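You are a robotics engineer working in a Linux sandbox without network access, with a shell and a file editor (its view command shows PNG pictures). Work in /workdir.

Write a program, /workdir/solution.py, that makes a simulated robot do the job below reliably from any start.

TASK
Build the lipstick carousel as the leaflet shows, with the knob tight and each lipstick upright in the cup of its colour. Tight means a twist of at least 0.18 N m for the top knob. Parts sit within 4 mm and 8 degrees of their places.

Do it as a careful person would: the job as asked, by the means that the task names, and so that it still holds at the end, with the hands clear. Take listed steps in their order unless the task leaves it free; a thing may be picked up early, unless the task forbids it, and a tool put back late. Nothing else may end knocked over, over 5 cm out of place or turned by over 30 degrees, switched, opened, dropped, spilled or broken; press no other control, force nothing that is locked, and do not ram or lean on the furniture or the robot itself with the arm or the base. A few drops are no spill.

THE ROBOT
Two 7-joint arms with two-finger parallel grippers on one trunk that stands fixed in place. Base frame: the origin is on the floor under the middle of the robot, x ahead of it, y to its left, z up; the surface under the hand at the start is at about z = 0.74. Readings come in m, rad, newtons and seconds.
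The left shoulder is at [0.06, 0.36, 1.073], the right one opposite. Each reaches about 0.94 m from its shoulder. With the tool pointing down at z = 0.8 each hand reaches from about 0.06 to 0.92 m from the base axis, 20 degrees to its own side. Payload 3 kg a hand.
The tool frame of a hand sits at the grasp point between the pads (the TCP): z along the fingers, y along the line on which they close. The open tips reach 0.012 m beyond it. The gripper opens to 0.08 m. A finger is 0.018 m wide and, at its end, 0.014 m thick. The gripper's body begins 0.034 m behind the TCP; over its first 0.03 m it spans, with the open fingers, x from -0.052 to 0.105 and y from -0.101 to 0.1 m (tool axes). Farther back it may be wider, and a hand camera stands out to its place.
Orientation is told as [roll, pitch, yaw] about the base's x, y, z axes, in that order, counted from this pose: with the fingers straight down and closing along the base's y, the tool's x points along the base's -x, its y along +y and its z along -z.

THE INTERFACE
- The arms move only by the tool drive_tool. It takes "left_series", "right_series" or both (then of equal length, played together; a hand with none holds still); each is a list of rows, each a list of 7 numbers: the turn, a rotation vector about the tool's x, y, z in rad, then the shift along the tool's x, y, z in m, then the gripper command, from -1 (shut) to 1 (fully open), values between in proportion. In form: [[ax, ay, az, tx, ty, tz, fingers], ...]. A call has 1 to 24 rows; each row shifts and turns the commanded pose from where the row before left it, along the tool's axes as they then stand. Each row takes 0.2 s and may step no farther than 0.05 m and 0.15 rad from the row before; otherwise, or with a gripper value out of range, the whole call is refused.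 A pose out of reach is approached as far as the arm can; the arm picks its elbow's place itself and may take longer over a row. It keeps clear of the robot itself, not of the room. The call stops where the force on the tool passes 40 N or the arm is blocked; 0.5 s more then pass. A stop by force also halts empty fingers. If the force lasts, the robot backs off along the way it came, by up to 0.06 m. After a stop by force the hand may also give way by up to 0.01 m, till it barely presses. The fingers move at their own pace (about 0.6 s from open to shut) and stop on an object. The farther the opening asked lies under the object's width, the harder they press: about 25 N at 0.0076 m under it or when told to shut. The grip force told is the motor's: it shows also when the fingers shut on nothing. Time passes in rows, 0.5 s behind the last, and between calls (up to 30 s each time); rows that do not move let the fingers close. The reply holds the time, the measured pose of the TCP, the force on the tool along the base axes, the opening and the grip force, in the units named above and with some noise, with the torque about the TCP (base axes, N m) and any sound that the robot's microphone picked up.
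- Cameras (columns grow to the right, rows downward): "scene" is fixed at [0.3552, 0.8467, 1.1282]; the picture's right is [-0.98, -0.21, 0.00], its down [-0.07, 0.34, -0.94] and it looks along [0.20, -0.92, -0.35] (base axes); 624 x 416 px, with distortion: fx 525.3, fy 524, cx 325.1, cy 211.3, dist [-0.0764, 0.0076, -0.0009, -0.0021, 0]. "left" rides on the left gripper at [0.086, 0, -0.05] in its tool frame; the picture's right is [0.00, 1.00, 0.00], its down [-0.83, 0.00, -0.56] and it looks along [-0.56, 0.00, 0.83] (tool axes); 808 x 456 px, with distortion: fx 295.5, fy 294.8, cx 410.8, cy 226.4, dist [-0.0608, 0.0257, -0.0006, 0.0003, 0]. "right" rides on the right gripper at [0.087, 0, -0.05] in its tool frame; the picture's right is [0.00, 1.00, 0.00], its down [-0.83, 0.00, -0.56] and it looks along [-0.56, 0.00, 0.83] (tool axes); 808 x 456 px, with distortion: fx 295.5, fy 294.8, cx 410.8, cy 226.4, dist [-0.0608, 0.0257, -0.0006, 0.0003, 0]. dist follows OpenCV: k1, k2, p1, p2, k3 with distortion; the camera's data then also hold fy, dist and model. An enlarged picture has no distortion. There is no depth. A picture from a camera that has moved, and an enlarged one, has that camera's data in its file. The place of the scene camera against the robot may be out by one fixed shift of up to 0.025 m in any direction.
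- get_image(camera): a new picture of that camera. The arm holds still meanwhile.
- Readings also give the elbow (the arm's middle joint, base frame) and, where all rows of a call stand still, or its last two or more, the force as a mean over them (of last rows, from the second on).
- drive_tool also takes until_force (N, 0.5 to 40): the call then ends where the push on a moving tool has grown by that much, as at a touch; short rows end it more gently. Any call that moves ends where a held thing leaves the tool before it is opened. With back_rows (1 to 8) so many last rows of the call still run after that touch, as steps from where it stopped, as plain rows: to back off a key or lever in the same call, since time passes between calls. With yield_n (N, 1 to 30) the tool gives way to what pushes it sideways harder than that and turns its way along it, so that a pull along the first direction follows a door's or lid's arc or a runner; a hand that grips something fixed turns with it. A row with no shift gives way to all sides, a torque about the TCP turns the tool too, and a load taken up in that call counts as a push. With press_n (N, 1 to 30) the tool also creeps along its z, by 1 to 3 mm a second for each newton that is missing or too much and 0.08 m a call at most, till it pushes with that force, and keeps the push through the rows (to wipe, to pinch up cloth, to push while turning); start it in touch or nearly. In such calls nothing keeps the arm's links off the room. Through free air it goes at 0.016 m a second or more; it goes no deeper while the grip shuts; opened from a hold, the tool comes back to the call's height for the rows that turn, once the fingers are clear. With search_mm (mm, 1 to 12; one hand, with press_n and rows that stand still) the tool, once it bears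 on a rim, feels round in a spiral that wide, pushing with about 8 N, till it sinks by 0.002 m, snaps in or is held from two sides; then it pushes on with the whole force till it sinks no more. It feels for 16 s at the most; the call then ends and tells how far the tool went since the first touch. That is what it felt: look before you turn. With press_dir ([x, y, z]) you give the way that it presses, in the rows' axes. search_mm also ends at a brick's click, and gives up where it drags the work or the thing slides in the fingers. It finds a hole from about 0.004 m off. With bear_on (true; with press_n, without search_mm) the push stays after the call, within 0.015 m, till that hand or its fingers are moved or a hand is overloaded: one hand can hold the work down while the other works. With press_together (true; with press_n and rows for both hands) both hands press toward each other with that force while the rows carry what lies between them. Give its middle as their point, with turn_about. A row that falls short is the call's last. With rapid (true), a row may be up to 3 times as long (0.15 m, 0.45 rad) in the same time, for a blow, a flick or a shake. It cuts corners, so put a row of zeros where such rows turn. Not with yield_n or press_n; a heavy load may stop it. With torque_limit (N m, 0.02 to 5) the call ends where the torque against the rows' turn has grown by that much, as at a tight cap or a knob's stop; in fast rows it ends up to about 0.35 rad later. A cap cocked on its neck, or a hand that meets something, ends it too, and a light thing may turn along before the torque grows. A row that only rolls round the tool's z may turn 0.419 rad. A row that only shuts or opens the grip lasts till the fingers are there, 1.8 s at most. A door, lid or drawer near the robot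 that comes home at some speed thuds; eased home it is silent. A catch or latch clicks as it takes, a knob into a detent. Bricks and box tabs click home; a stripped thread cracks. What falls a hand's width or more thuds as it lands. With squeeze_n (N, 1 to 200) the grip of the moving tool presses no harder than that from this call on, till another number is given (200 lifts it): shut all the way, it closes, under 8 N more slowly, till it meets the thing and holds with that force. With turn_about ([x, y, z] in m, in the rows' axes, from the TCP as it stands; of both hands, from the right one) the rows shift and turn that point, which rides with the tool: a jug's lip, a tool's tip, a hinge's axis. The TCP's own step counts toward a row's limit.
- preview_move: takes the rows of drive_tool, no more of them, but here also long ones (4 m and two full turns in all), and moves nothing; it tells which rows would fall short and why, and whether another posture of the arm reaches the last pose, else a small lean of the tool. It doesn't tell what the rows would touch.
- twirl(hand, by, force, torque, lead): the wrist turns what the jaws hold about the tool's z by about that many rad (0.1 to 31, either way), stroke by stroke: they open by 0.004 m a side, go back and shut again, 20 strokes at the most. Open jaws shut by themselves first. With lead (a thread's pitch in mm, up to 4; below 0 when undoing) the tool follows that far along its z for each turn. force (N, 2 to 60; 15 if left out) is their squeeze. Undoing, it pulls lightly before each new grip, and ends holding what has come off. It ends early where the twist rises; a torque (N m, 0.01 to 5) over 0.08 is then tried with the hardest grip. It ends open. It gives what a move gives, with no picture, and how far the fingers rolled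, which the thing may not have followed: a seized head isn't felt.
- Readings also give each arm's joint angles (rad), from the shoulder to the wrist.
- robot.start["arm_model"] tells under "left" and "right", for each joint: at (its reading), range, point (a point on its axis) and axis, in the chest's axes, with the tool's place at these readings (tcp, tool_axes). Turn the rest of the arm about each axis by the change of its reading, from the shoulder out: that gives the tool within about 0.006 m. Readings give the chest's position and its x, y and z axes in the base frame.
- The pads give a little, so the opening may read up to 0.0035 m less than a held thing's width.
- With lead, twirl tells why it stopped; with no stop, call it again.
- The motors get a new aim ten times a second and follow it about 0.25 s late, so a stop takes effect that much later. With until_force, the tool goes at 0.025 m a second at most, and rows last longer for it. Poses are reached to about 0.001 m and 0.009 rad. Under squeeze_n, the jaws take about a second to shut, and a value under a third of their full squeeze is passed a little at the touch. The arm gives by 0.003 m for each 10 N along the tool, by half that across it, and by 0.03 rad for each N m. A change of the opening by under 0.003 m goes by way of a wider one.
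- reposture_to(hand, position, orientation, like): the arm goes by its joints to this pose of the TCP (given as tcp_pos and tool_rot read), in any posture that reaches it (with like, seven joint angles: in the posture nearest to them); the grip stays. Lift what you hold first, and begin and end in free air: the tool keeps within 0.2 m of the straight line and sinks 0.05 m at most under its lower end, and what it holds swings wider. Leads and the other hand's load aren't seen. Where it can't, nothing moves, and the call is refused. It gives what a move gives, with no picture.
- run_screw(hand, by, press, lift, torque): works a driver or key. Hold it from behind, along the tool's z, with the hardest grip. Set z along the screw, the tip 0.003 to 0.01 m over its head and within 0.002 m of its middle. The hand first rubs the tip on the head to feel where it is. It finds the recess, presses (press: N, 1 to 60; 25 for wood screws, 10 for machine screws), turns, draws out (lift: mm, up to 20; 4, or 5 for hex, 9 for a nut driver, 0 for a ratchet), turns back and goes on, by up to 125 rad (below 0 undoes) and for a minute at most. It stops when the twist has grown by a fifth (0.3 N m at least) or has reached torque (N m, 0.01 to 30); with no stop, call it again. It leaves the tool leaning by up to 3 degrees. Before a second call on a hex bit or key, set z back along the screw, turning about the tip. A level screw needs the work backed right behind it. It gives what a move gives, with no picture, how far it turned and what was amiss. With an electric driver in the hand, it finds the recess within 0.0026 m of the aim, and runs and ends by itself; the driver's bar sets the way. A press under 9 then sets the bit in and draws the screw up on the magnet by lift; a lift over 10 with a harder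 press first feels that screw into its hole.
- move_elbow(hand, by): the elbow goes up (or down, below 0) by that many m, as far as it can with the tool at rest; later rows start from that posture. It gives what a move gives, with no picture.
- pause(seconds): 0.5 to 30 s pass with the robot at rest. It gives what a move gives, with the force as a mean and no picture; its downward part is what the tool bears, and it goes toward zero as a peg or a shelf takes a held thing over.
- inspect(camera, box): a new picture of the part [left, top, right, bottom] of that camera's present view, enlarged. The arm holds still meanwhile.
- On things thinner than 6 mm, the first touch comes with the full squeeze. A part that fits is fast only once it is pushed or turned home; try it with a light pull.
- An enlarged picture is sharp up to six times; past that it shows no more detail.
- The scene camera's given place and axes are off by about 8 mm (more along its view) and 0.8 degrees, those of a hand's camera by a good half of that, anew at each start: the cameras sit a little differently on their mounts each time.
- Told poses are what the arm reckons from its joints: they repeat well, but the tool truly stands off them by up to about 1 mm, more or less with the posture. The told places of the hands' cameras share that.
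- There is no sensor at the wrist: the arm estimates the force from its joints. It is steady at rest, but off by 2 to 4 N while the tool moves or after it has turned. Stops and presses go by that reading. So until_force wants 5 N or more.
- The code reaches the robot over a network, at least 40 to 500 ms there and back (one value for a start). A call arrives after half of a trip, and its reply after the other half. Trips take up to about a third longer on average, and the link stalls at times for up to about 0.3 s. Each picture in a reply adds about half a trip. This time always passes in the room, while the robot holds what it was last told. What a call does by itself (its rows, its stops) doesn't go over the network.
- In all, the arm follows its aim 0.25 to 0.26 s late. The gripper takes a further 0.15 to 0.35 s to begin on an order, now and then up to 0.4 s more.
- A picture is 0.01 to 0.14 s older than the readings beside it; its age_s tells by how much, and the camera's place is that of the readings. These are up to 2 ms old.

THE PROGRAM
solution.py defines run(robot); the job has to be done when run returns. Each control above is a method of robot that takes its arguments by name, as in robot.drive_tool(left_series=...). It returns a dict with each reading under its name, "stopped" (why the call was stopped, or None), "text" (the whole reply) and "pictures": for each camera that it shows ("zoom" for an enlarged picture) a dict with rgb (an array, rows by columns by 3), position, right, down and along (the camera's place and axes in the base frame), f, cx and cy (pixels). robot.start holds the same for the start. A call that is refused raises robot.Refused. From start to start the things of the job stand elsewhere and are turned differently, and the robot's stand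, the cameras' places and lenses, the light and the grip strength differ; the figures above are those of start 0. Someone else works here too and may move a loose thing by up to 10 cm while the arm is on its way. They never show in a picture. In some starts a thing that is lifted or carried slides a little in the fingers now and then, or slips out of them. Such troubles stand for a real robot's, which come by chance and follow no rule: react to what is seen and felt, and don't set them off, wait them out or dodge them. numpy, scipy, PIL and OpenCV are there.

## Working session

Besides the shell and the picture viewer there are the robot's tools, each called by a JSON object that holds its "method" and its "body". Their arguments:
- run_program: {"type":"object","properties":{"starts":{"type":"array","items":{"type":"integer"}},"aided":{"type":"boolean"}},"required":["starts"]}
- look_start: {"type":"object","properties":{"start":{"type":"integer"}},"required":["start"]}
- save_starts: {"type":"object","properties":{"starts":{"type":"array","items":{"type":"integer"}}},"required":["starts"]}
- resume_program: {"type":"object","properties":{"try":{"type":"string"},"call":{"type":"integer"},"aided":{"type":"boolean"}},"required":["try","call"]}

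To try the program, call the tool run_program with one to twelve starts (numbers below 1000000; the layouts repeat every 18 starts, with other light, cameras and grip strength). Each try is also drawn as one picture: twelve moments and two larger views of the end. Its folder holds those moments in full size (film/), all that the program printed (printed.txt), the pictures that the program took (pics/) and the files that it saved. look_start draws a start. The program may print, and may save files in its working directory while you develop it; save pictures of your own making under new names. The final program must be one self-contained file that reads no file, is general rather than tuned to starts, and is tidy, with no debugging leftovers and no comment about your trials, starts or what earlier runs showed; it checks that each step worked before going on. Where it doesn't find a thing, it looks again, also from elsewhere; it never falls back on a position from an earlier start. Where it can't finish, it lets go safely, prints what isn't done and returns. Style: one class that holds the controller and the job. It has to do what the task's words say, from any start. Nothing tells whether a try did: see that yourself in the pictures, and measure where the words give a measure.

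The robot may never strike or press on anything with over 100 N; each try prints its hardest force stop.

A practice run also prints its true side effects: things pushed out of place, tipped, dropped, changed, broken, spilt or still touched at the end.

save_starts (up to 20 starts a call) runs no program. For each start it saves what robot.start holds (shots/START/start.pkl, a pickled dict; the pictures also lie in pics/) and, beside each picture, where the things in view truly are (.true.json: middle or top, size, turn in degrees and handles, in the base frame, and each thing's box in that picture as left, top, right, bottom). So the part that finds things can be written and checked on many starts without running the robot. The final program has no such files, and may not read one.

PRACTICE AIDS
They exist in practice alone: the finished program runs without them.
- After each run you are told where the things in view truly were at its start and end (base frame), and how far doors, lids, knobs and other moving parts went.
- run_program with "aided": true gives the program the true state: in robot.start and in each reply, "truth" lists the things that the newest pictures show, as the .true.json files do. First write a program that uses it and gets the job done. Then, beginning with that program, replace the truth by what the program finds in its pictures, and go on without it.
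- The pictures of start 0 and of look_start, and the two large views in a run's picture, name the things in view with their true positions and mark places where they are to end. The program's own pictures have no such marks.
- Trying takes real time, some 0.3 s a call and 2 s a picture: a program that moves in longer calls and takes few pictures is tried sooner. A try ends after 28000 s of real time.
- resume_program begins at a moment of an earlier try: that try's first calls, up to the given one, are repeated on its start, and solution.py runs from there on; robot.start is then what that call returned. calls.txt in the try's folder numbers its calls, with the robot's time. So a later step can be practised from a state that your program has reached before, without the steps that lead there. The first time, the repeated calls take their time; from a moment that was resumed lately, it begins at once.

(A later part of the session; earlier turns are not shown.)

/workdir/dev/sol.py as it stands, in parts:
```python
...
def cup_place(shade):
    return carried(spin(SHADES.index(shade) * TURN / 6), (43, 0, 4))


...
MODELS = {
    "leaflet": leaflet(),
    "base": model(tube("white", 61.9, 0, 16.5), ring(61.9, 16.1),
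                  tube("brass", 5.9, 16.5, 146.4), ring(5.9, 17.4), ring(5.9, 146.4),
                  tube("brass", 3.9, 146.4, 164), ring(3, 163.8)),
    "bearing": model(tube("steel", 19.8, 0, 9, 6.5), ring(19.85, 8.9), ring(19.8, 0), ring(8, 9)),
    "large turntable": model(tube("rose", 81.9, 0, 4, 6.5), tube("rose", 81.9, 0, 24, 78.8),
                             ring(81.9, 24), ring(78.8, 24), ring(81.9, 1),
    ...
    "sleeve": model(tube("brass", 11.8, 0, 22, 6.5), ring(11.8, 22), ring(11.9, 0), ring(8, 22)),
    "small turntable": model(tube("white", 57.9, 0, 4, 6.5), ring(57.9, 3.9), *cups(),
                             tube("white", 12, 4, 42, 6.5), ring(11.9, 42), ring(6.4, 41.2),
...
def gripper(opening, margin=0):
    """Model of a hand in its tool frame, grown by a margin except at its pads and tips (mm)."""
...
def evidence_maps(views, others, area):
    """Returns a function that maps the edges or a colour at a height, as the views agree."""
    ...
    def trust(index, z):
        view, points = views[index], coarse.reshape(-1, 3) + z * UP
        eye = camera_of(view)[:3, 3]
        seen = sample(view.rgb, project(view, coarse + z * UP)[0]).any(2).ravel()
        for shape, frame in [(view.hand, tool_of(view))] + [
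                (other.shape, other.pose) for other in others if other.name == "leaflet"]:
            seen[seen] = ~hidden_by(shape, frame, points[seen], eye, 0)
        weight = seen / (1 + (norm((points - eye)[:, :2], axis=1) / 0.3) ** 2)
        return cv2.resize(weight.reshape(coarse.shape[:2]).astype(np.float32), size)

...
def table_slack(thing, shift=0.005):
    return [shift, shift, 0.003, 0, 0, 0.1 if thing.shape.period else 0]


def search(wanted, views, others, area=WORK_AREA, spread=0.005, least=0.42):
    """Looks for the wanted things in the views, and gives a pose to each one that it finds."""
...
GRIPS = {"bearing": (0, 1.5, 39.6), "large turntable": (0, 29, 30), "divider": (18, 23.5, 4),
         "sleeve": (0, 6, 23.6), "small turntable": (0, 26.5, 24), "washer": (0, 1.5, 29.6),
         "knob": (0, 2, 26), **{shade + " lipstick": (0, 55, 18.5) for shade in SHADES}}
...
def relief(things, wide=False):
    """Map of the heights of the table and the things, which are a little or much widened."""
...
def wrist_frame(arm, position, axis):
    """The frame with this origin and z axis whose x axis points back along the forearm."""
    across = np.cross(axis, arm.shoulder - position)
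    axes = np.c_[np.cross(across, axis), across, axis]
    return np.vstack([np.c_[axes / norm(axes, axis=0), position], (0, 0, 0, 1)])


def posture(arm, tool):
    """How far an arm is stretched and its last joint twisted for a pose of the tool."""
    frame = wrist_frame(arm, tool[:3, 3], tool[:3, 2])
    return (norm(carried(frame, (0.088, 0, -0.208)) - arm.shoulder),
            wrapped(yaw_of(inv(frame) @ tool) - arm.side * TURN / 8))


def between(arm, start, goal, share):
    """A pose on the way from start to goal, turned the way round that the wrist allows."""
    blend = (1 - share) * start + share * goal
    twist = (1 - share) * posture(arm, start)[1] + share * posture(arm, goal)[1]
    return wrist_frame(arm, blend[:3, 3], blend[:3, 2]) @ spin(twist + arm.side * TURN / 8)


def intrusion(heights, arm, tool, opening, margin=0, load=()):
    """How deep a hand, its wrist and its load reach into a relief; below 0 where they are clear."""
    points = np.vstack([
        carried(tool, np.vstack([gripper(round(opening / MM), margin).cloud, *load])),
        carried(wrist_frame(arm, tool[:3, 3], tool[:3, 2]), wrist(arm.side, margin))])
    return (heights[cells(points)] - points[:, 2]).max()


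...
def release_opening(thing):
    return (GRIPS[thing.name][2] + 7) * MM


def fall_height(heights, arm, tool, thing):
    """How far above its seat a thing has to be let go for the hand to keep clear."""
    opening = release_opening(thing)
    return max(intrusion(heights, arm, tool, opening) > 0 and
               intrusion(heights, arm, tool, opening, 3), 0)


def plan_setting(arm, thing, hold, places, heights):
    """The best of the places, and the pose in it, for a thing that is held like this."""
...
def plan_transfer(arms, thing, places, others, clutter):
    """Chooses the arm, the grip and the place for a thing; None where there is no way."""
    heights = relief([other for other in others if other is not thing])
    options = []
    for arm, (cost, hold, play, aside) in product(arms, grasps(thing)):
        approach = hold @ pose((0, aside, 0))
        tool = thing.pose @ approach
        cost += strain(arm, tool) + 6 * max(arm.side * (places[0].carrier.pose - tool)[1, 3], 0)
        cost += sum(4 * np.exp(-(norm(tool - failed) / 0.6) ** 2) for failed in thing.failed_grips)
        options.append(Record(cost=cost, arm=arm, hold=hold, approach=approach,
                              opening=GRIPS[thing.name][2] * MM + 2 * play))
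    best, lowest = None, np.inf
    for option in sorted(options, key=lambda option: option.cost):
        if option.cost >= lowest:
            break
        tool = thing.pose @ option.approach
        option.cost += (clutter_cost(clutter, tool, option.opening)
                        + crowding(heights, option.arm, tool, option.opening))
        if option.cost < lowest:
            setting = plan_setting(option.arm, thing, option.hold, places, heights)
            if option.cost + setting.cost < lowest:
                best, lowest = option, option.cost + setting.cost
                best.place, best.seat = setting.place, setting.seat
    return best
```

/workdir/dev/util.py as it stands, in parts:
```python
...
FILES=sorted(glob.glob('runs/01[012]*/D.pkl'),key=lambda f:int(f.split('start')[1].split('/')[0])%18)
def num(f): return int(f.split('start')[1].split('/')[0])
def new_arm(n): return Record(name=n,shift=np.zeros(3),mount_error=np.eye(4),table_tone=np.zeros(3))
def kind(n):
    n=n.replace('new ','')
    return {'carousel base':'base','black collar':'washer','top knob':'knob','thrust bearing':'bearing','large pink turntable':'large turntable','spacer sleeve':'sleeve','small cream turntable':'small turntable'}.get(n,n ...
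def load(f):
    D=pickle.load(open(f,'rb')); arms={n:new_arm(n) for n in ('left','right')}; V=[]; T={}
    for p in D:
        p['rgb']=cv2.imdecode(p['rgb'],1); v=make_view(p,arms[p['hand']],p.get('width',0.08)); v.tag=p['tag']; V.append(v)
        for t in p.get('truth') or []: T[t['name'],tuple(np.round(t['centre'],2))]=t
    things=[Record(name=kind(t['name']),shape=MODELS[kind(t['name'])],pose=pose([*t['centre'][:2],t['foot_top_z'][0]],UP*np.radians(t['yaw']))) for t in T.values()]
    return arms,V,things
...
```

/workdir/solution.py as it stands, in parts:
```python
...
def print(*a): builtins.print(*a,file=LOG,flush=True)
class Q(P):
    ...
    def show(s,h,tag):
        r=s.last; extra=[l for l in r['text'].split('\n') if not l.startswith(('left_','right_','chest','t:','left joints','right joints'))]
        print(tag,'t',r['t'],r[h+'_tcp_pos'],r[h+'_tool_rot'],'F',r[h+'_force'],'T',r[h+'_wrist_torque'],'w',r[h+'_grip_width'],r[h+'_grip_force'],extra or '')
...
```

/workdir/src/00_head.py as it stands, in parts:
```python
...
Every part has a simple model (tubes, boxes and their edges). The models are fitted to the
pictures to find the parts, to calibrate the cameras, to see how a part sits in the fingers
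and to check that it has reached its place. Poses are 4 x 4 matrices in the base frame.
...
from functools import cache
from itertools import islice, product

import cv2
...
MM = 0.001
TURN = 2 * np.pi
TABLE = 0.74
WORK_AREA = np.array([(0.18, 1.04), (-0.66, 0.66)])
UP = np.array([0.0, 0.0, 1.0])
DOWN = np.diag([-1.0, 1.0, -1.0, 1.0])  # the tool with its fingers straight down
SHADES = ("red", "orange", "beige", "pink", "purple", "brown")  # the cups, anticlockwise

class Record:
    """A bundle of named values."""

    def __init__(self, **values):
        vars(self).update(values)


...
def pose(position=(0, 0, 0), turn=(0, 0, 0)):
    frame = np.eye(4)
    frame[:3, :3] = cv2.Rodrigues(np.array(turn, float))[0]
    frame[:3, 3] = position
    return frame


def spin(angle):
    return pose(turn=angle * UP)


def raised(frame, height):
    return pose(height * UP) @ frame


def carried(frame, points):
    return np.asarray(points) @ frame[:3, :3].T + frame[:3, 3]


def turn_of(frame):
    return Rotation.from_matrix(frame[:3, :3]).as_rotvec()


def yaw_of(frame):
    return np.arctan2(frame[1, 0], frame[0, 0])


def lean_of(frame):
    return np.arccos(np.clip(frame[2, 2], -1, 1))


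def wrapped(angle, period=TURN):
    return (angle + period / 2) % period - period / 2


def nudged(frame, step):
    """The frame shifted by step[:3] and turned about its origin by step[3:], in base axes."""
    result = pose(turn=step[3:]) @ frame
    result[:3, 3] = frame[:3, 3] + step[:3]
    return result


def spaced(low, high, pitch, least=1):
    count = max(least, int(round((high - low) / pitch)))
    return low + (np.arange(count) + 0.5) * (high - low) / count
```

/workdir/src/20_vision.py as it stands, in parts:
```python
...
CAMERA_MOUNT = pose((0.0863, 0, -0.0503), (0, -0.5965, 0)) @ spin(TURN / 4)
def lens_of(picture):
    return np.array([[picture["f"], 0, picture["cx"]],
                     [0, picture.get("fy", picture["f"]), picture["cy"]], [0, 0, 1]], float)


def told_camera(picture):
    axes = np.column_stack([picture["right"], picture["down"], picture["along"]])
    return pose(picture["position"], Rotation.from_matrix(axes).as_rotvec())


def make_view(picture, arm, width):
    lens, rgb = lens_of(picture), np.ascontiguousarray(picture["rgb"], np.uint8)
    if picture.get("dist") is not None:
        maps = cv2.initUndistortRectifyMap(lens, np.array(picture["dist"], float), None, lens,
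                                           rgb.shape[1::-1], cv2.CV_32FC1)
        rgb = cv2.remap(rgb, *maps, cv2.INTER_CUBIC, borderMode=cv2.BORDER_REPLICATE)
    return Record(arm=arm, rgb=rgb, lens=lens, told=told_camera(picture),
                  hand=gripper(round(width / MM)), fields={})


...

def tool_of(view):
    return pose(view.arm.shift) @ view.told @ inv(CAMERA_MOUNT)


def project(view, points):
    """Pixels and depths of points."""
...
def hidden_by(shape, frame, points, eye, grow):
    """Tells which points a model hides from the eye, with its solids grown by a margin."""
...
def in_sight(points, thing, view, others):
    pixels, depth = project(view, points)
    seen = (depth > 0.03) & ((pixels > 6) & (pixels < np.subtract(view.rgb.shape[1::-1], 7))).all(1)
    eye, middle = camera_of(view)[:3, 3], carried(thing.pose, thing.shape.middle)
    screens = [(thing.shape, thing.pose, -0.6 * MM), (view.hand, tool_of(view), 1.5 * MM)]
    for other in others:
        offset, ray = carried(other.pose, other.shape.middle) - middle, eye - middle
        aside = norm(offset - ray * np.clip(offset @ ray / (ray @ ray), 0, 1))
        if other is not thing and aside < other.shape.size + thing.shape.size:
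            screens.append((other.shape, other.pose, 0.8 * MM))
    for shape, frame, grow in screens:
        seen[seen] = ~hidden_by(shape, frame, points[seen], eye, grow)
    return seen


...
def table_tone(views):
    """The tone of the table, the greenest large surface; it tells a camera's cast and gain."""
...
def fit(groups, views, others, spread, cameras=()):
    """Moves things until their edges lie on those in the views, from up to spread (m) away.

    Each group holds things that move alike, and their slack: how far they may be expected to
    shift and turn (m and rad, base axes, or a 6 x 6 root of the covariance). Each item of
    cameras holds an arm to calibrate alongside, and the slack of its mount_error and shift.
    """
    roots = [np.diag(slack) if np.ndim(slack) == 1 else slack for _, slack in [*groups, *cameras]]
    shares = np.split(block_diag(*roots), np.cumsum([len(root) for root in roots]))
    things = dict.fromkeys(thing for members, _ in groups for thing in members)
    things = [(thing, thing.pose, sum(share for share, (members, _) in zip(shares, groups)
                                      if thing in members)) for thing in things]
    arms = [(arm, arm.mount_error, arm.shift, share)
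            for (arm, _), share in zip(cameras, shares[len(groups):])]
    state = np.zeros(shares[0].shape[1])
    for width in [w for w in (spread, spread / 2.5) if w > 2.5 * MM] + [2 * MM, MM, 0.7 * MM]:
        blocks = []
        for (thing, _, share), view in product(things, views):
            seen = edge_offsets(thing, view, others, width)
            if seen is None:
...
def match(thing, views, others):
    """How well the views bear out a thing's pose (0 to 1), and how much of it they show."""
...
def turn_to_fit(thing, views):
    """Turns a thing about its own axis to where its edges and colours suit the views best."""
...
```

```bash
cd /workdir && python3 - <<'EOF'
p='src/00_head.py'; s=open(p).read()
a=s.index('\n\nclass Record'); b=s.index('\n\n# -----')
s=s[:a]+s[b:]
s=s.replace('from itertools import islice, product\n','from itertools import islice, pairwise, product\nfrom types import SimpleNamespace as Record\n')
s=s.replace('''def spaced(''','''def among(thing, things):
    return any(thing is other for other in things)


def spaced(''')
open(p,'w').write(s)

p='src/20_vision.py'; s=open(p).read()
s=s.replace('''    things = dict.fromkeys(thing for members, _ in groups for thing in members)
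''','''    things = {id(thing): thing for members, _ in groups for thing in members}.values()
''').replace('if thing in members))','if among(thing, members)))')
s=s.replace('def make_view(picture, arm, width):\n','def make_view(picture, arm, screens):\n    """A picture without distortion; screens are the hands and their loads as they stood."""\n')
s=s.replace('''told=told_camera(picture),
                  hand=gripper(round(width / MM)), fields={})''','''told=told_camera(picture), screens=screens,
                  fields={})''')
s=s.replace('''def tool_of(view):
    return pose(view.arm.shift) @ view.told @ inv(CAMERA_MOUNT)


''','')
s=s.replace('''    screens = [(thing.shape, thing.pose, -0.6 * MM), (view.hand, tool_of(view), 1.5 * MM)]
    for other in others:
''','''    screens = [(thing.shape, thing.pose, -0.6 * MM)]
    for other in others + [screen for screen in view.screens if screen.shape is not thing.shape]:
''')
open(p,'w').write(s)

p='src/30_search.py'; s=open(p).read()
s=s.replace('''        for shape, frame in [(view.hand, tool_of(view))] + [
                (other.shape, other.pose) for other in others if other.name == "leaflet"]:
            seen[seen] = ~hidden_by(shape, frame, points[seen], eye, 0)
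''','''        for screen in view.screens + [other for other in others if other.name == "leaflet"]:
            seen[seen] = ~hidden_by(screen.shape, screen.pose, points[seen], eye, 0)
''')
open(p,'w').write(s)

p='src/35_plan.py'; s=open(p).read()
s=s.replace("cost += sum(4 * np.exp(-(norm(tool - failed) / 0.6) ** 2) for failed in thing.failed_grips)","cost += sum(4 * (tool[:, 1] @ failed[:, 1]) ** 8 for failed in thing.failed_grips)")
open(p,'w').write(s)
EOF
cat > src/40_job.py <<'EOF'
def leg(arm, start, goal, pace):
    """Poses for the rows of a straight move that begins and ends gently."""
    marks = [between(arm, start, goal, share) for share in np.linspace(0, 1, 13)]
    steps = [inv(before) @ after for before, after in pairwise(marks)]
    rows = 12 * max(max(norm(step[:3, 3]) / pace, norm(turn_of(step)) / 0.14) for step in steps)
    speeds = [0.5, *[1] * int(np.ceil(rows - 1.2)), 0.55, 0.15]
    return [between(arm, start, goal, share) for share in np.cumsum(speeds) / sum(speeds)]


def viewpoint(spot, distance, yaw, slant):
    """The tool's pose from which its camera looks at a spot, slanted from the vertical."""
    camera = pose(spot, yaw * UP) @ pose(turn=(0, -slant, 0)) @ DOWN @ spin(TURN / 4)
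    return camera @ pose(-distance * UP) @ inv(CAMERA_MOUNT)


# ------------------------------------------------------------------------------ the job

# The left hand's first views, mirrored for the right one: x, y, distance, yaw, slant.
SURVEY = [(0.74, 0.36, 0.38, 0, 0.45), (0.6, 0.27, 0.42, -1.5, 0.6), (0.72, 0, 0.44, -0.4, 0.7),
          (0.48, 0.02, 0.36, -0.2, 0.35), (0.58, 0.22, 0.4, 1.2, 0.5), (0.46, 0.36, 0.36, 0, 0.3)]
NOOKS = [(0.86, 0.38), (0.86, -0.38), (0.7, 0), (0.52, 0.38), (0.52, -0.38), (0.4, 0)]
CALIBRATION = [0.004, 0.004, 0.008, 0.008, 0.008, 0.008, MM, MM, MM]
BRISK, GENTLE = 0.045, 0.003  # m for each row


class CarouselBuilder:
    """Controls both arms and builds the carousel. A step that fails raises RuntimeError."""

    def __init__(self, robot):
        self.robot, self.readings = robot, robot.start
        self.arms = [self.new_arm("left", 1), self.new_arm("right", -1)]
        self.things = [Record(name=name, shape=MODELS[name], pose=None, failed_grips=[])
                       for name in [*MODELS, "bearing", *["divider"] * 3]]
        self.base, self.large, self.small = self.named("base", "turntable")
        self.places = self.list_places()
        self.clutter = None

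    def new_arm(self, name, side):
        picture = self.robot.start["pictures"][name]
        arm = Record(name=name, side=side, shoulder=np.array([0.06, 0.36 * side, 1.073]),
                     lens=lens_of(picture), frame=np.array(picture["rgb"].shape[1::-1]),
                     mount_error=np.eye(4), shift=np.zeros(3), bias=np.zeros(6),
                     opening=0.08, load=None, hold=None)
        self.match_readings(arm, picture)
        return arm

    def list_places(self):
        """The leaflet's steps. Seats are a part's possible poses on its carrier; it goes in by
        depth, and may be let go and slide the last stretch where the post keeps the hand off.
        """
        def place(name, carrier, seat, turns, depth, slide=0):
            return Record(name=name, carrier=carrier, depth=depth * MM, slide=slide * MM, thing=None,
                          seats=[seat @ spin(k * TURN / turns) for k in range(turns)])

        def on_post(name, height, turns=24):
            return place(name, self.base, raised(spin(TURN / 8), height * MM), turns,
                         164 - height, max(130 - height, 0))

        return [on_post("bearing", 16.8), on_post("large turntable", 25.8, 4),
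                *(place("divider", self.large, spin(k * TURN / 4) @ pose((0.047, 0, 0.004)), 2, 42)
                  for k in range(4)),
                on_post("sleeve", 71.8), on_post("bearing", 93.8),
                on_post("small turntable", 102.8, 4), on_post("washer", 146.4),
                on_post("knob", 161),
                *(place(shade + " lipstick", self.small, pose(cup_place(shade) * MM), 24, 20)
                  for shade in SHADES)]

    def named(self, *words):
        return [thing for thing in self.things if thing.name.endswith(words)]

    def standing(self):
        """The things whose poses are known, other than those in the hands."""
        return [thing for thing in self.things if thing.pose is not None
                and not among(thing, [arm.load for arm in self.arms])]

    def other(self, arm):
        return self.arms[arm is self.arms[0]]

    # Moving the arms

    def tool(self, arm):
        told = pose(self.readings[arm.name + "_tcp_pos"],
                    Rotation.from_euler("xyz", self.readings[arm.name + "_tool_rot"]).as_rotvec())
        return pose(arm.shift) @ nudged(told @ DOWN, arm.bias)

    def match_readings(self, arm, picture):
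        """Makes the readings of the tool's pose agree with the place told for its camera."""
        LOG('bias', arm.name, (told_camera(picture) @ inv(CAMERA_MOUNT) - pose(-arm.shift) @ self.tool(arm))[:3, 3] * 1000, turn_of(told_camera(picture) @ inv(CAMERA_MOUNT) @ inv(self.tool(arm))) * 1000)  #dev
        arm.bias = np.zeros(6)
        read, told = self.tool(arm), pose(arm.shift) @ told_camera(picture) @ inv(CAMERA_MOUNT)
        arm.bias = np.r_[(told - read)[:3, 3], turn_of(told @ inv(read))]

    def width(self, arm):
        return self.readings[arm.name + "_grip_width"]

    def drive(self, arm, path, **options):
        """Takes the tool through a pose for each row; returns why it was stopped, if it was."""
        fingers = np.clip(arm.opening / 0.04 - 1, -1, 1)
        steps = [inv(before) @ after for before, after in pairwise([self.tool(arm), *path])]
        rows = np.round([[*turn_of(step), *step[:3, 3], fingers] for step in steps], 6).tolist()
        for first in range(0, len(rows), 24):
            self.readings = self.robot.drive_tool(**{arm.name + "_series": rows[first:first + 24]},
                                                  **options)
            if arm.load is not None:
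                self.check_load(arm)
            if self.readings["stopped"]:
                break
        return self.readings["stopped"]

    def check_load(self, arm):
        thing = arm.load
        thing.pose = self.tool(arm) @ inv(arm.hold)
        width = GRIPS[thing.name][2] * MM
        if not max(width - 4.5 * MM, 0.4 * MM) < self.width(arm) < width + 2 * MM:
            raise RuntimeError(f"the {thing.name} does not sit in the fingers")

    def set_fingers(self, arm, opening):
        arm.opening = opening
        self.drive(arm, [self.tool(arm)] * 2)

    def glide(self, arm, *corners, pace=BRISK):
        """Moves through free air, straight from one pose to the next."""
        path = [frame for start, goal in pairwise([self.tool(arm), *corners])
                if norm(goal - start) > 1e-4 for frame in leg(arm, start, goal, pace)]
        stopped = self.drive(arm, path + [corners[-1]])
        if stopped:
            raise RuntimeError(f"the {arm.name} arm was stopped: {stopped}")

    def settle(self, arm, goal):
        """Moves to a pose near by and works off what the joints' friction leaves undone."""
        for _ in range(4):
            self.glide(arm, goal, pace=0.02)
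            error = inv(goal) @ self.tool(arm)
            LOG('  settle', error[:3, 3] * 1000, turn_of(error) * 1000)  #dev
            if norm(error[:3, 3]) < 0.5 * MM and norm(turn_of(error)) < 0.008:
                return
        if norm(error[:3, 3]) > 3 * MM:
            raise RuntimeError(f"the {arm.name} arm does not reach its pose")

    def lower(self, arm, goal):
        """Goes down until the tool touches; returns how far it stays above the goal."""
        self.drive(arm, leg(arm, self.tool(arm), goal, GENTLE), until_force=7)
        LOG('  lower', (self.tool(arm) - goal)[:3, 3] * 1000, self.readings['stopped'], self.readings[arm.name + '_force'])  #dev
        return (self.tool(arm) - goal)[2, 3]

    def travel(self, arm, goal, stay_high=False):
        """Moves over everything that stands on the table, and then down to a pose."""
        start, other = self.tool(arm), self.other(arm)
        way = [between(arm, start, goal, share) for share in np.linspace(0, 1, 25)]
        if min(norm((frame - self.tool(other))[:2, 3]) for frame in way[12:]) < 0.29:
            self.glide(other, pose((0.35, 0.52 * other.side, 1.06)) @ DOWN)
        heights = relief(self.standing(), wide=True)
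        load = [] if arm.load is None else [carried(inv(arm.hold), arm.load.shape.cloud)]
        top = 0.025 + max(frame[2, 3] + intrusion(heights, arm, frame, self.width(arm), load=load)
                          for frame in way)
        corners = [raised(frame, max(top - frame[2, 3], 0)) for frame in (start, goal)]
        self.glide(arm, *corners, *[goal] * (not stay_high))

    def stand_by(self, arm):
        """Brings a hand to where it is clear of the work and its camera sees the carousel."""
        spot = self.base.pose[:3, 3] * (1, 1, 0) + (max(0.4 - self.base.pose[0, 3], 0), 0, 1.03)
        goal = pose(spot, -arm.side * TURN / 4 * UP) @ pose((-0.38, 0, 0), (0, -0.26, 0)) @ DOWN
        if norm((goal - self.tool(arm))[:3, 3]) > 0.02:
            arm.opening = 0.08
            self.travel(arm, goal, stay_high=True)

    # Looking

    def look(self, arm, spot=None, radius=None):
        """A new view from a hand's camera, enlarged to a radius about a spot if one is given."""
        if spot is None:
            picture = self.robot.get_image(camera=arm.name)["pictures"][arm.name]
        else:
            ray = arm.lens @ carried(inv(self.tool(arm) @ CAMERA_MOUNT @ arm.mount_error), spot)
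            half = arm.frame * np.clip(radius * arm.lens[1, 1] / ray[2] / arm.frame[1], 1 / 12, 0.5)
            middle = np.clip(ray[:2] / ray[2], half, arm.frame - half)
            limits = [round(limit) for limit in (*(middle - half), *(middle + half))]
            picture = self.robot.inspect(camera=arm.name, box=limits)["pictures"]["zoom"]
        self.match_readings(arm, picture)
        screens = [Record(shape=gripper(round(self.width(hand) / MM)), pose=self.tool(hand))
                   for hand in self.arms]
        screens += [Record(shape=hand.load.shape, pose=hand.load.pose)
                    for hand in self.arms if hand.load is not None]
        return make_view(picture, arm, screens)

    def survey(self):
        """Looks over the table, calibrates the cameras on the large parts and finds the rest."""
        views = []
        for arm in self.arms:
            other = self.other(arm)
            self.glide(other, pose((0.35, 0.52 * other.side, 1.06)) @ DOWN)
            for x, y, distance, yaw, slant in SURVEY:
                self.glide(arm, viewpoint((x, y * arm.side, TABLE), distance, yaw * arm.side, slant))
                views.append(self.look(arm))
            arm.table_tone = table_tone(views[-len(SURVEY):])
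        search(self.named("base", "turntable"), views, [], spread=0.015, least=0.05)
        self.calibrate(views, 0.015)
        for thing in self.things:
            thing.pose = None
        search(self.named("leaflet"), views, [], spread=0.05)
        self.search_missing(views, WORK_AREA)
        self.calibrate(views, 0.004)
        self.clutter = abs(evidence_maps(views, self.standing(), WORK_AREA)(TABLE + 0.006, None))
        for thing in self.things:  #dev
            SHOW('survey', thing, views, self)  #dev
        LOG('arms', [(a.mount_error[:3, 3] * 1000, turn_of(a.mount_error) * 1000, a.shift * 1000) for a in self.arms])  #dev
        self.find_missing(NOOKS)

    def calibrate(self, views, spread):
        if self.base.pose is not None:
            self.base.pose[2, 3] = TABLE
        groups = [([thing], np.multiply(table_slack(thing), [1, 1, 0.1 if thing is self.base else 1, 1, 1, 1]))
                  for thing in self.standing()]
        fit(groups, views, self.standing(), spread, [(arm, CALIBRATION) for arm in self.arms])

    def search_missing(self, views, area):
        for words in (("base", "turntable"), ("divider", "lipstick"),
                      ("bearing", "sleeve", "washer", "knob")):
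            missing = [thing for thing in self.named(*words) if thing.pose is None]
            if missing:
                search(missing, views, self.standing(), area)

    def find_missing(self, spots):
        """Looks at one spot after another, from three sides, until every thing is found."""
        for x, y in spots:
            if all(thing.pose is not None for thing in self.things):
                return
            arm, views = self.arms[int(y < 0)], []
            for yaw in np.arctan2(y - arm.shoulder[1], x) + np.array([-0.9, 0, 0.9]):
                arm.opening = 0.08
                self.travel(arm, viewpoint((x, y, TABLE), 0.35, yaw, 0.6), stay_high=True)
                views.append(self.look(arm))
            missing = [thing for thing in self.things if thing.pose is None]  #dev
            self.search_missing(views, np.add([[x], [y]], (-0.22, 0.22)))
            for thing in missing:  #dev
                SHOW('found', thing, views, self)  #dev
        missing = [thing.name for thing in self.things if thing.pose is None]
        if missing:
            raise RuntimeError("not to be seen: " + ", ".join(missing))

    def watch(self, arm, spot):
        """The other hand's view of a spot, with a calibration of its own to be fitted."""
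        view = self.look(self.other(arm), spot, 0.075)
        view.arm = Record(**vars(view.arm))
        return view

    def track_carousel(self, views, carrier):
        """Follows the carousel, which slides and turns freely. The last view is the watcher's."""
        stack = [self.base] + [place.thing for place in self.places
                               if among(place.thing, [self.large, self.small])]
        groups = [([thing], [0.3 * MM] * 3 + [0, 0, 0.05 * bool(thing.shape.period)])
                  for thing in stack] + [(stack, [0.005, 0.005, MM, 0, 0, 0])]
        cameras = [(views[-1].arm, [0] * 6 + [1.5 * MM] * 3)]
        fit(groups, views, self.standing(), 0.006, cameras)
        if carrier.shape.period:
            turn_to_fit(carrier, views)
            self.reseat()
            fit(groups, views, self.standing(), 0.003, cameras)
        for thing in stack:  #dev
            SHOW('  track', thing, views, self)  #dev
        LOG('  watcher', (views[-1].arm.shift - self.arms[views[-1].arm.side < 0].shift) * 1000)  #dev
        self.reseat()
        if match(stack[-1], views, self.standing()).score < 0.25:
            raise RuntimeError("the carousel is not where it was")

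    def reseat(self):
        """Lets the parts that are in place follow their carriers."""
        for place in self.places:
            if place.thing is not None and not place.name.endswith("turntable"):
                place.thing.pose = place.carrier.pose @ place.seats[0]

    # The steps

    def pick(self, thing, plan):
        arm, views = plan.arm, []
        arm.opening = plan.opening
        above = (carried(thing.pose, thing.shape.cloud)[:, 2].max() + 0.02
                 - (thing.pose @ plan.approach)[2, 3])
        for move, height in ((self.travel, above + 0.08), (self.settle, above)):
            move(arm, raised(thing.pose @ plan.approach, height))
            views.append(self.look(arm, carried(thing.pose, thing.shape.middle),
                                   thing.shape.size + 0.012))
            fit([([thing], table_slack(thing))], views, self.standing(), 0.006)
            SHOW('  pick', thing, views, self)  #dev
            if match(thing, views[-1:], self.standing()).score < 0.3:
                raise RuntimeError(f"the {thing.name} is not where it was")
        self.settle(arm, raised(thing.pose @ plan.approach, above - 0.004))
        if self.lower(arm, thing.pose @ plan.approach) > 2.5 * MM:
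            thing.failed_grips.append(self.tool(arm))
            raise RuntimeError(f"the fingers do not get down beside the {thing.name}")
        self.set_fingers(arm, 0)
        held = inv(self.tool(arm)) @ thing.pose
        arm.load, arm.hold = thing, inv(pose((0, -held[1, 3], 0)) @ held)
        LOG('  held', held[:3, 3] * 1000, self.width(arm), self.readings[arm.name + '_grip_force'], self.readings[arm.name + '_force'])  #dev
        self.check_load(arm)
        self.glide(arm, raised(self.tool(arm), 0.03), pace=0.01)

    def track_load(self, arm, views):
        """Measures how the load sits in the fingers, where it may have slid and swung."""
        thing, axes = arm.load, self.tool(arm)[:3, :3]
        slack = block_diag(axes, axes) * [0.004, MM, 0.004, 0.01, 0.06, 0.02 * bool(thing.shape.period)]
        before = thing.pose  #dev
        fit([([thing], slack)], views, self.standing(), 0.006)
        LOG('  in hand', axes.T @ (thing.pose - before)[:3, 3] * 1000, axes.T @ turn_of(thing.pose @ inv(before)) * 1000)  #dev
        SHOW('  load', thing, views, self)  #dev
        if match(thing, views, self.standing()).score < 0.25:
            raise RuntimeError(f"the {thing.name} is not seen in the fingers")
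        arm.hold = inv(thing.pose) @ self.tool(arm)

    def insert(self, thing, plan):
        """Lines the load up over its place and lowers it as far as the hand can follow."""
        arm, place, overview = plan.arm, plan.place, []

        def seated(height=0.0):
            return raised(place.carrier.pose @ plan.seat @ arm.hold, height)

        mouth = carried(place.carrier.pose @ plan.seat, place.depth * UP)
        if thing.name.endswith("turntable"):
            self.travel(arm, seated(place.depth + 0.03) @ pose((-0.11, 0, 0)), stay_high=True)
            overview.append(self.look(arm, mouth - 0.06 * UP, 0.09))
        self.travel(arm, seated(place.depth + 0.018))
        for attempt in range(7):
            views = [self.look(arm, thing.pose[:3, 3], thing.shape.size + 0.035), self.watch(arm, mouth)]
            self.track_carousel(overview + views, place.carrier)
            self.track_load(arm, views)
            error = inv(self.tool(arm)) @ seated(place.depth + 0.018)
            LOG('  error', error[:3, 3] * 1000, turn_of(error) * 1000)  #dev
            if norm(error[:3, 3]) < 0.005 and norm(turn_of(error)) < 0.07:
                aside = pose(carried(spin(2.1 * attempt), (MM * (attempt > 1), 0, 0)))
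                fall = fall_height(relief(self.standing()), arm, seated(), thing)
                self.settle(arm, aside @ seated(place.depth + 0.003))
                if self.lower(arm, aside @ seated(min(fall, place.slide))) < 2 * MM:
                    return
            self.glide(arm, seated(place.depth + 0.018), pace=0.01)
        raise RuntimeError(f"the {thing.name} does not go into its place")

    def release(self, arm):
        thing, arm.load = arm.load, None
        self.set_fingers(arm, release_opening(thing))

    def check_seat(self, thing, plan):
        arm, place = plan.arm, plan.place
        thing.pose = place.carrier.pose @ plan.seat
        self.glide(arm, raised(self.tool(arm), 0.08), pace=0.025)
        middle = carried(thing.pose, thing.shape.middle)
        views = [self.look(arm, middle, thing.shape.size + 0.035), self.watch(arm, middle)]
        self.track_carousel(views, place.carrier)
        thing.pose = seat = place.carrier.pose @ plan.seat
        slack = [MM, MM, 0.003, 0.03, 0.03, 0.1 * bool(thing.shape.period)]
        fit([([thing], slack)], views, self.standing(), 0.004)
        error = inv(seat) @ thing.pose
        LOG('  seat', error[:3, 3] * 1000, turn_of(error) * 1000)  #dev
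        SHOW('  seat', thing, views, self)  #dev
        if (match(thing, views, self.standing()).score < 0.3 or norm(error[:3, 3]) > 0.003
                or lean_of(error) > 0.1):
            raise RuntimeError(f"the {thing.name} is not seen in its place")
        place.thing = thing

    def screw_on(self, arm, knob):
        """Turns the knob down in strokes, pressing so that the base does not turn along."""
        for _ in range(14):
            axis = self.base.pose[:3, 3] * (1, 1, 0) + self.tool(arm)[2, 3] * UP
            start = wrist_frame(arm, axis, -UP) @ spin(arm.side * TURN / 8 - 2.45)
            angles = np.arange(0.3, 2.45 - posture(arm, self.tool(arm))[1], 0.3)
            stopped = self.drive(arm, [self.tool(arm) @ spin(angle) for angle in angles],
                                 press_n=10, torque_limit=0.25)
            LOG('  stroke', stopped, self.tool(arm)[:3, 3], self.twist(arm), self.readings[arm.name + '_force'], self.readings[arm.name + '_joint angles'])  #dev
            held = self.twist(arm)
            arm.load = None
            self.set_fingers(arm, 0.036)
            LOG('  open', self.tool(arm)[:3, 3], self.twist(arm), self.readings[arm.name + '_force'])  #dev
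            if stopped and held - self.twist(arm) > 0.22:
                return
            back = np.linspace(0, -2.45 - posture(arm, self.tool(arm))[1], 15)
            self.drive(arm, [self.tool(arm) @ spin(angle) for angle in back[1:]])
            self.settle(arm, start)
            self.set_fingers(arm, 0)
        raise RuntimeError("the knob does not get tight")

    def twist(self, arm):
        return np.mean([self.robot.pause(seconds=0.5)[arm.name + "_wrist_torque"][2] for _ in range(4)])

    def install(self, name):
        """Brings a part of this name to a free place for it, trying anew after a setback."""
        places = [place for place in self.places if place.name == name and place.thing is None]
        thing = next(thing for thing in self.named(name)
                     if not among(thing, [place.thing for place in self.places]))
        if thing is self.small:
            self.base.pose = pose(self.base.pose[:3, 3], (yaw_of(self.large.pose) - TURN / 8) * UP)
        for _ in range(3):
            plan = plan_transfer(self.arms, thing, places if name == "divider" else places[:1],
                                 self.standing(), self.clutter)
            if plan is None:
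                raise RuntimeError(f"there is no way to grip the {name}")
            LOG('==', name, self.readings['t'], plan.arm.name, round(plan.cost, 1), plan.opening, posture(plan.arm, thing.pose @ plan.approach), lean_of(plan.hold @ DOWN))  #dev
            try:
                self.stand_by(self.other(plan.arm))
                self.pick(thing, plan)
                self.insert(thing, plan)
                if name == "knob":
                    self.screw_on(plan.arm, thing)
                    plan.seat = plan.place.seats[0] = pose(0.1544 * UP)
                else:
                    self.release(plan.arm)
                self.check_seat(thing, plan)
                return
            except RuntimeError as setback:
                print("Trying again:", setback)
                LOG('SETBACK', setback)  #dev
                if plan.arm.load is not None:
                    raise
                spot, thing.pose = thing.pose[:2, 3], None
                self.glide(plan.arm, raised(self.tool(plan.arm), 0.05))
                self.find_missing([spot])
        raise RuntimeError(f"the {name} could not be put in its place")

    def build(self):
        try:
            self.survey()
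            for name in [place.name for place in self.places]:
                self.install(name)
            print("The carousel is built.")
        except (RuntimeError, self.robot.Refused) as trouble:
            print(f"Stopped: {trouble}. Not in place:",
                  ", ".join(place.name for place in self.places if place.thing is None))
            return
        for arm in self.arms:
            self.stand_by(arm)


def run(robot):
    robot = RECORD(robot)  #dev
    CarouselBuilder(robot).build()
EOF
cat > dev/devtools.py <<'EOF'


import pickle as _pickle, time as _time
np.set_printoptions(suppress=True, precision=1, linewidth=250, legacy='1.25')
_D = Record(log=None, truth={}, calls=[], n=0)
def DEBUG(*a): pass
def _fmt(a):
    if isinstance(a, (float, np.floating)): return f'{a:.4g}'
    if isinstance(a, np.ndarray) and a.size and abs(a).max() < 1.3 and a.size == 3 and a[2] > 0.7 and a[0] > 0.2: return '[' + ' '.join(f'{x:.4f}' for x in a) + ']'
    if isinstance(a, (list, tuple)): return '(' + ' '.join(map(_fmt, a)) + ')'
    return str(a)
def LOG(*a):
    if _D.log is None: _D.log = open('log.txt', 'w')
    print(_D.n, *map(_fmt, a), file=_D.log, flush=True)
def _kind(n):
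    n = n.replace('new ', '')
    return {'carousel base': 'base', 'black collar': 'washer', 'top knob': 'knob', 'thrust bearing': 'bearing', 'large pink turntable': 'large turntable', 'spacer sleeve': 'sleeve', 'small cream turntable': 'small turntable'}.get(n, n)
def SHOW(tag, thing, views, job):
    if thing.pose is None: return LOG(tag, thing.name, 'MISSING')
    out = ' '.join('%.2f/%.2f/%.2f' % (m.edge, m.colour, m.shown) for m in [match(thing, v, job.standing()) for v in ([[v] for v in views] if len(views) < 5 else [views])])
    mid = carried(thing.pose, thing.shape.middle)
    c = [t for t in _D.truth if _kind(t['name']) == thing.name]
    if c:
        t = min(c, key=lambda t: norm(mid - t['centre']))
        out += f" err {(mid - t['centre']) * 1000} tilt {t.get('tilt')}" + (f" yaw {np.degrees(wrapped(yaw_of(thing.pose) - np.radians(t['yaw']), thing.shape.period)):.1f}" if thing.shape.period else '')
    LOG(tag, thing.name, thing.pose[:3, 3], f'{np.degrees(yaw_of(thing.pose)):.1f}' if thing.shape.period else '', f'lean {np.degrees(lean_of(thing.pose)):.0f}' if lean_of(thing.pose) > 0.03 else '', out)
class RECORD:
    def __init__(s, robot):
        s.robot, s.start, s.Refused = robot, robot.start, robot.Refused
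        s.file = open('calls.pkl', 'wb') if not hasattr(robot, 'replaying') else None
        s.keep('start', {}, robot.start); s.recent = []
    def keep(s, name, args, r):
        r = dict(r); r['pictures'] = {k: {**p, 'rgb': cv2.imencode('.png', p['rgb'])[1] if name == 'start' else None} for k, p in r.get('pictures', {}).items()}
        if s.file: _pickle.dump((name, args, r), s.file); s.file.flush()
    def __getattr__(s, name):
        def call(**args):
            r = getattr(s.robot, name)(**args); _D.n += 1; s.keep(name, args, r)
            if r.get('pictures'):
                s.recent = (s.recent if _D.n < 32 else s.recent[-1:]) + [r.get('truth') or []]
                _D.truth = list({(t['name'], tuple(np.round(t['centre'], 1)) if 'divider' not in t['name'] else tuple(t['centre'])): t for l in s.recent for t in l}.values())
            extra = [l for l in r['text'].split('\n') if l and not l.startswith(('left_', 'right_', 'chest', 't:', 'left joints', 'right joints'))]
            if extra and not r.get('pictures'): LOG('    TEXT', name, r.get('t'), ' | '.join(extra)[:400])
            return r
        return call
EOF
cat > build.sh <<'EOF'
#!/bin/sh
# ./build.sh -> solution.py with logging;  ./build.sh final -> clean solution.py
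cd /workdir && cat src/[0-9]*.py dev/devtools.py > dev/sol.py
if [ "$1" = final ]; then cat src/[0-9]*.py | grep -v '#dev$' > solution.py; else cp dev/sol.py solution.py; fi
EOF
./build.sh
python3 - <<'EOF'
p='dev/util.py'; s=open(p).read()
s=s.replace("v=make_view(p,arms[p['hand']],p.get('width',0.08))","v=make_view(p,arms[p['hand']],[Record(shape=gripper(round(p.get('width',0.08)/MM)),pose=told_camera(p)@inv(CAMERA_MOUNT))])")
s=s.replace("return Record(name=n,shift","return Record(name=n,side=1 if n=='left' else -1,shoulder=np.array([.06,.36 if n=='left' else -.36,1.073]),shift")
open(p,'w').write(s)
EOF
cat > dev/p1.py <<'EOF'
"plans the whole job on the detected layouts"
from util import *
det=pickle.load(open('my/det.pkl','rb'))
def one(f):
    arms,V,TR=load(f); A,T=det[f]
    for n in arms: vars(arms[n]).update(vars(A[n]))
    job=CarouselBuilder(Record(start=pickle.load(open('shots/0/start.pkl','rb'))))
    for t,(n,p) in zip(job.things,T):
        assert n==t.name; t.pose=p if p is not None else pose((0.925,0.333,0.74))
    job.clutter=abs(evidence_maps(V,job.standing(),WORK_AREA)(0.746,None))
    out=f'{num(f)%18}: '; t0=time.time()
    for name in [p.name for p in job.places]:
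        places=[p for p in job.places if p.name==name and p.thing is None]
        thing=next(t for t in job.named(name) if not among(t,[p.thing for p in job.places]))
        plan=plan_transfer(job.arms,thing,places if name=='divider' else places[:1],job.standing(),job.clutter)
        if plan is None: out+=f'\n  NONE {name} {thing.pose[:3,3]}\n'; places[0].thing=thing; thing.pose=places[0].carrier.pose@places[0].seats[0]; continue
        tilt=np.degrees(lean_of(plan.hold@DOWN)); aside=norm(plan.hold-plan.approach)*1000
        H=relief([o for o in job.standing() if o is not thing])
        s=plan_setting(plan.arm,thing,plan.hold,[plan.place],H)
        thing.pose=plan.place.carrier.pose@plan.seat; plan.place.thing=thing
        fall=fall_height(H,plan.arm,thing.pose@plan.hold,thing)
        out+=f"{name[:3]}:{plan.arm.name[0]}{plan.cost:.1f}+{s.cost:.1f}"+(f" t{tilt:.0f}" if tilt>1 else '')+(f" a{aside:.0f}" if aside>1 else '')+(f" f{fall*1000:.0f}" if fall else '')+' | '
    print(out,f'{time.time()-t0:.0f}s',flush=True)
if __name__=='__main__':
    from multiprocessing import Pool
    Pool(2).map(one,[f for f in FILES if len(sys.argv)<2 or str(num(f)) in sys.argv],1)
EOF
time python3 dev/p1.py 108 113
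```

```text
5: bea:l0.7+3.6 f103 | lar:l0.1+3.4 f66 | div:r1.8+0.5 t6 | div:r1.7+1.1 t6 | div:r0.4+2.1 | div:r0.1+3.6 | 
  NONE sleeve [0.925 0.333 0.74 ]
bea:l0.8+3.2 f26 | sma:r0.1+0.4 | was:l0.3+0.0 | kno:l1.2+0.1 | red:l0.0+0.4 | ora:r0.0+0.6 | bei:r0.7+0.4 t6 | pin:r0.0+0.1 | pur:r0.0+0.6 | bro:l0.3+3.4 |  60s
0: bea:l0.2+3.6 f103 | lar:l0.1+3.4 f66 | div:r1.7+0.5 t6 | div:r1.7+1.1 t6 | div:r1.7+1.3 t6 | div:r0.1+3.4 | sle:l0.6+3.3 f43 | bea:r0.3+3.2 f26 | sma:r0.0+0.4 | was:l5.6+0.1 a22 | kno:l1.8+0.0 t12 | red:r0.0+0.5 | ora:r0.0+0.2 | bei:r0.0+0.4 | pin:r0.0+0.6 | pur:r5.2+0.5 t12 | bro:r0.0+3.2 |  86s
real	1m27.575s
user	2m26.935s
sys	0m0.340s
```

```bash
cd /workdir && cat > /tmp/prof.py <<'EOF'
import sys; sys.path.insert(0,'/workdir/dev'); sys.argv=['x']
import p1,cProfile,pstats
cProfile.run('p1.one(p1.FILES[0])','/tmp/p.out'); pstats.Stats('/tmp/p.out').sort_stats('cumtime').print_stats(14)
EOF
python3 /tmp/prof.py | cut -c1-150 | tail -20
```

```text
   Ordered by: cumulative time
   List reduced from 337 to 14 due to restriction <14>

   ncalls  tottime  percall  cumtime  percall filename:lineno(function)
        1    0.000    0.000  111.106  111.106 {built-in method builtins.exec}
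        1    0.000    0.000  111.106  111.106 <string>:1(<module>)
        1    0.020    0.020  111.105  111.105 /workdir/dev/p1.py:4(one)
       17    0.412    0.024  109.953    6.468 /workdir/dev/sol.py:787(plan_transfer)
   110204   12.404    0.000   86.077    0.001 /workdir/dev/sol.py:704(intrusion)
     2866    0.517    0.000   80.498    0.028 /workdir/dev/sol.py:770(plan_setting)
    45294    0.119    0.000   66.041    0.001 /workdir/dev/sol.py:763(fall_height)
   110850   18.704    0.000   33.951    0.000 /workdir/dev/sol.py:668(cells)
   208820    1.691    0.000   31.633    0.000 /workdir/dev/sol.py:683(wrist_frame)
     7707    0.032    0.000   20.254    0.003 /workdir/dev/sol.py:720(crowding)
    98616    0.274    0.000   18.694    0.000 /workdir/dev/sol.py:712(strain)
    98616    0.669    0.000   18.326    0.000 /workdir/dev/sol.py:690(posture)
   332670   17.596    0.000   18.122    0.000 /workdir/dev/sol.py:44(carried)
```

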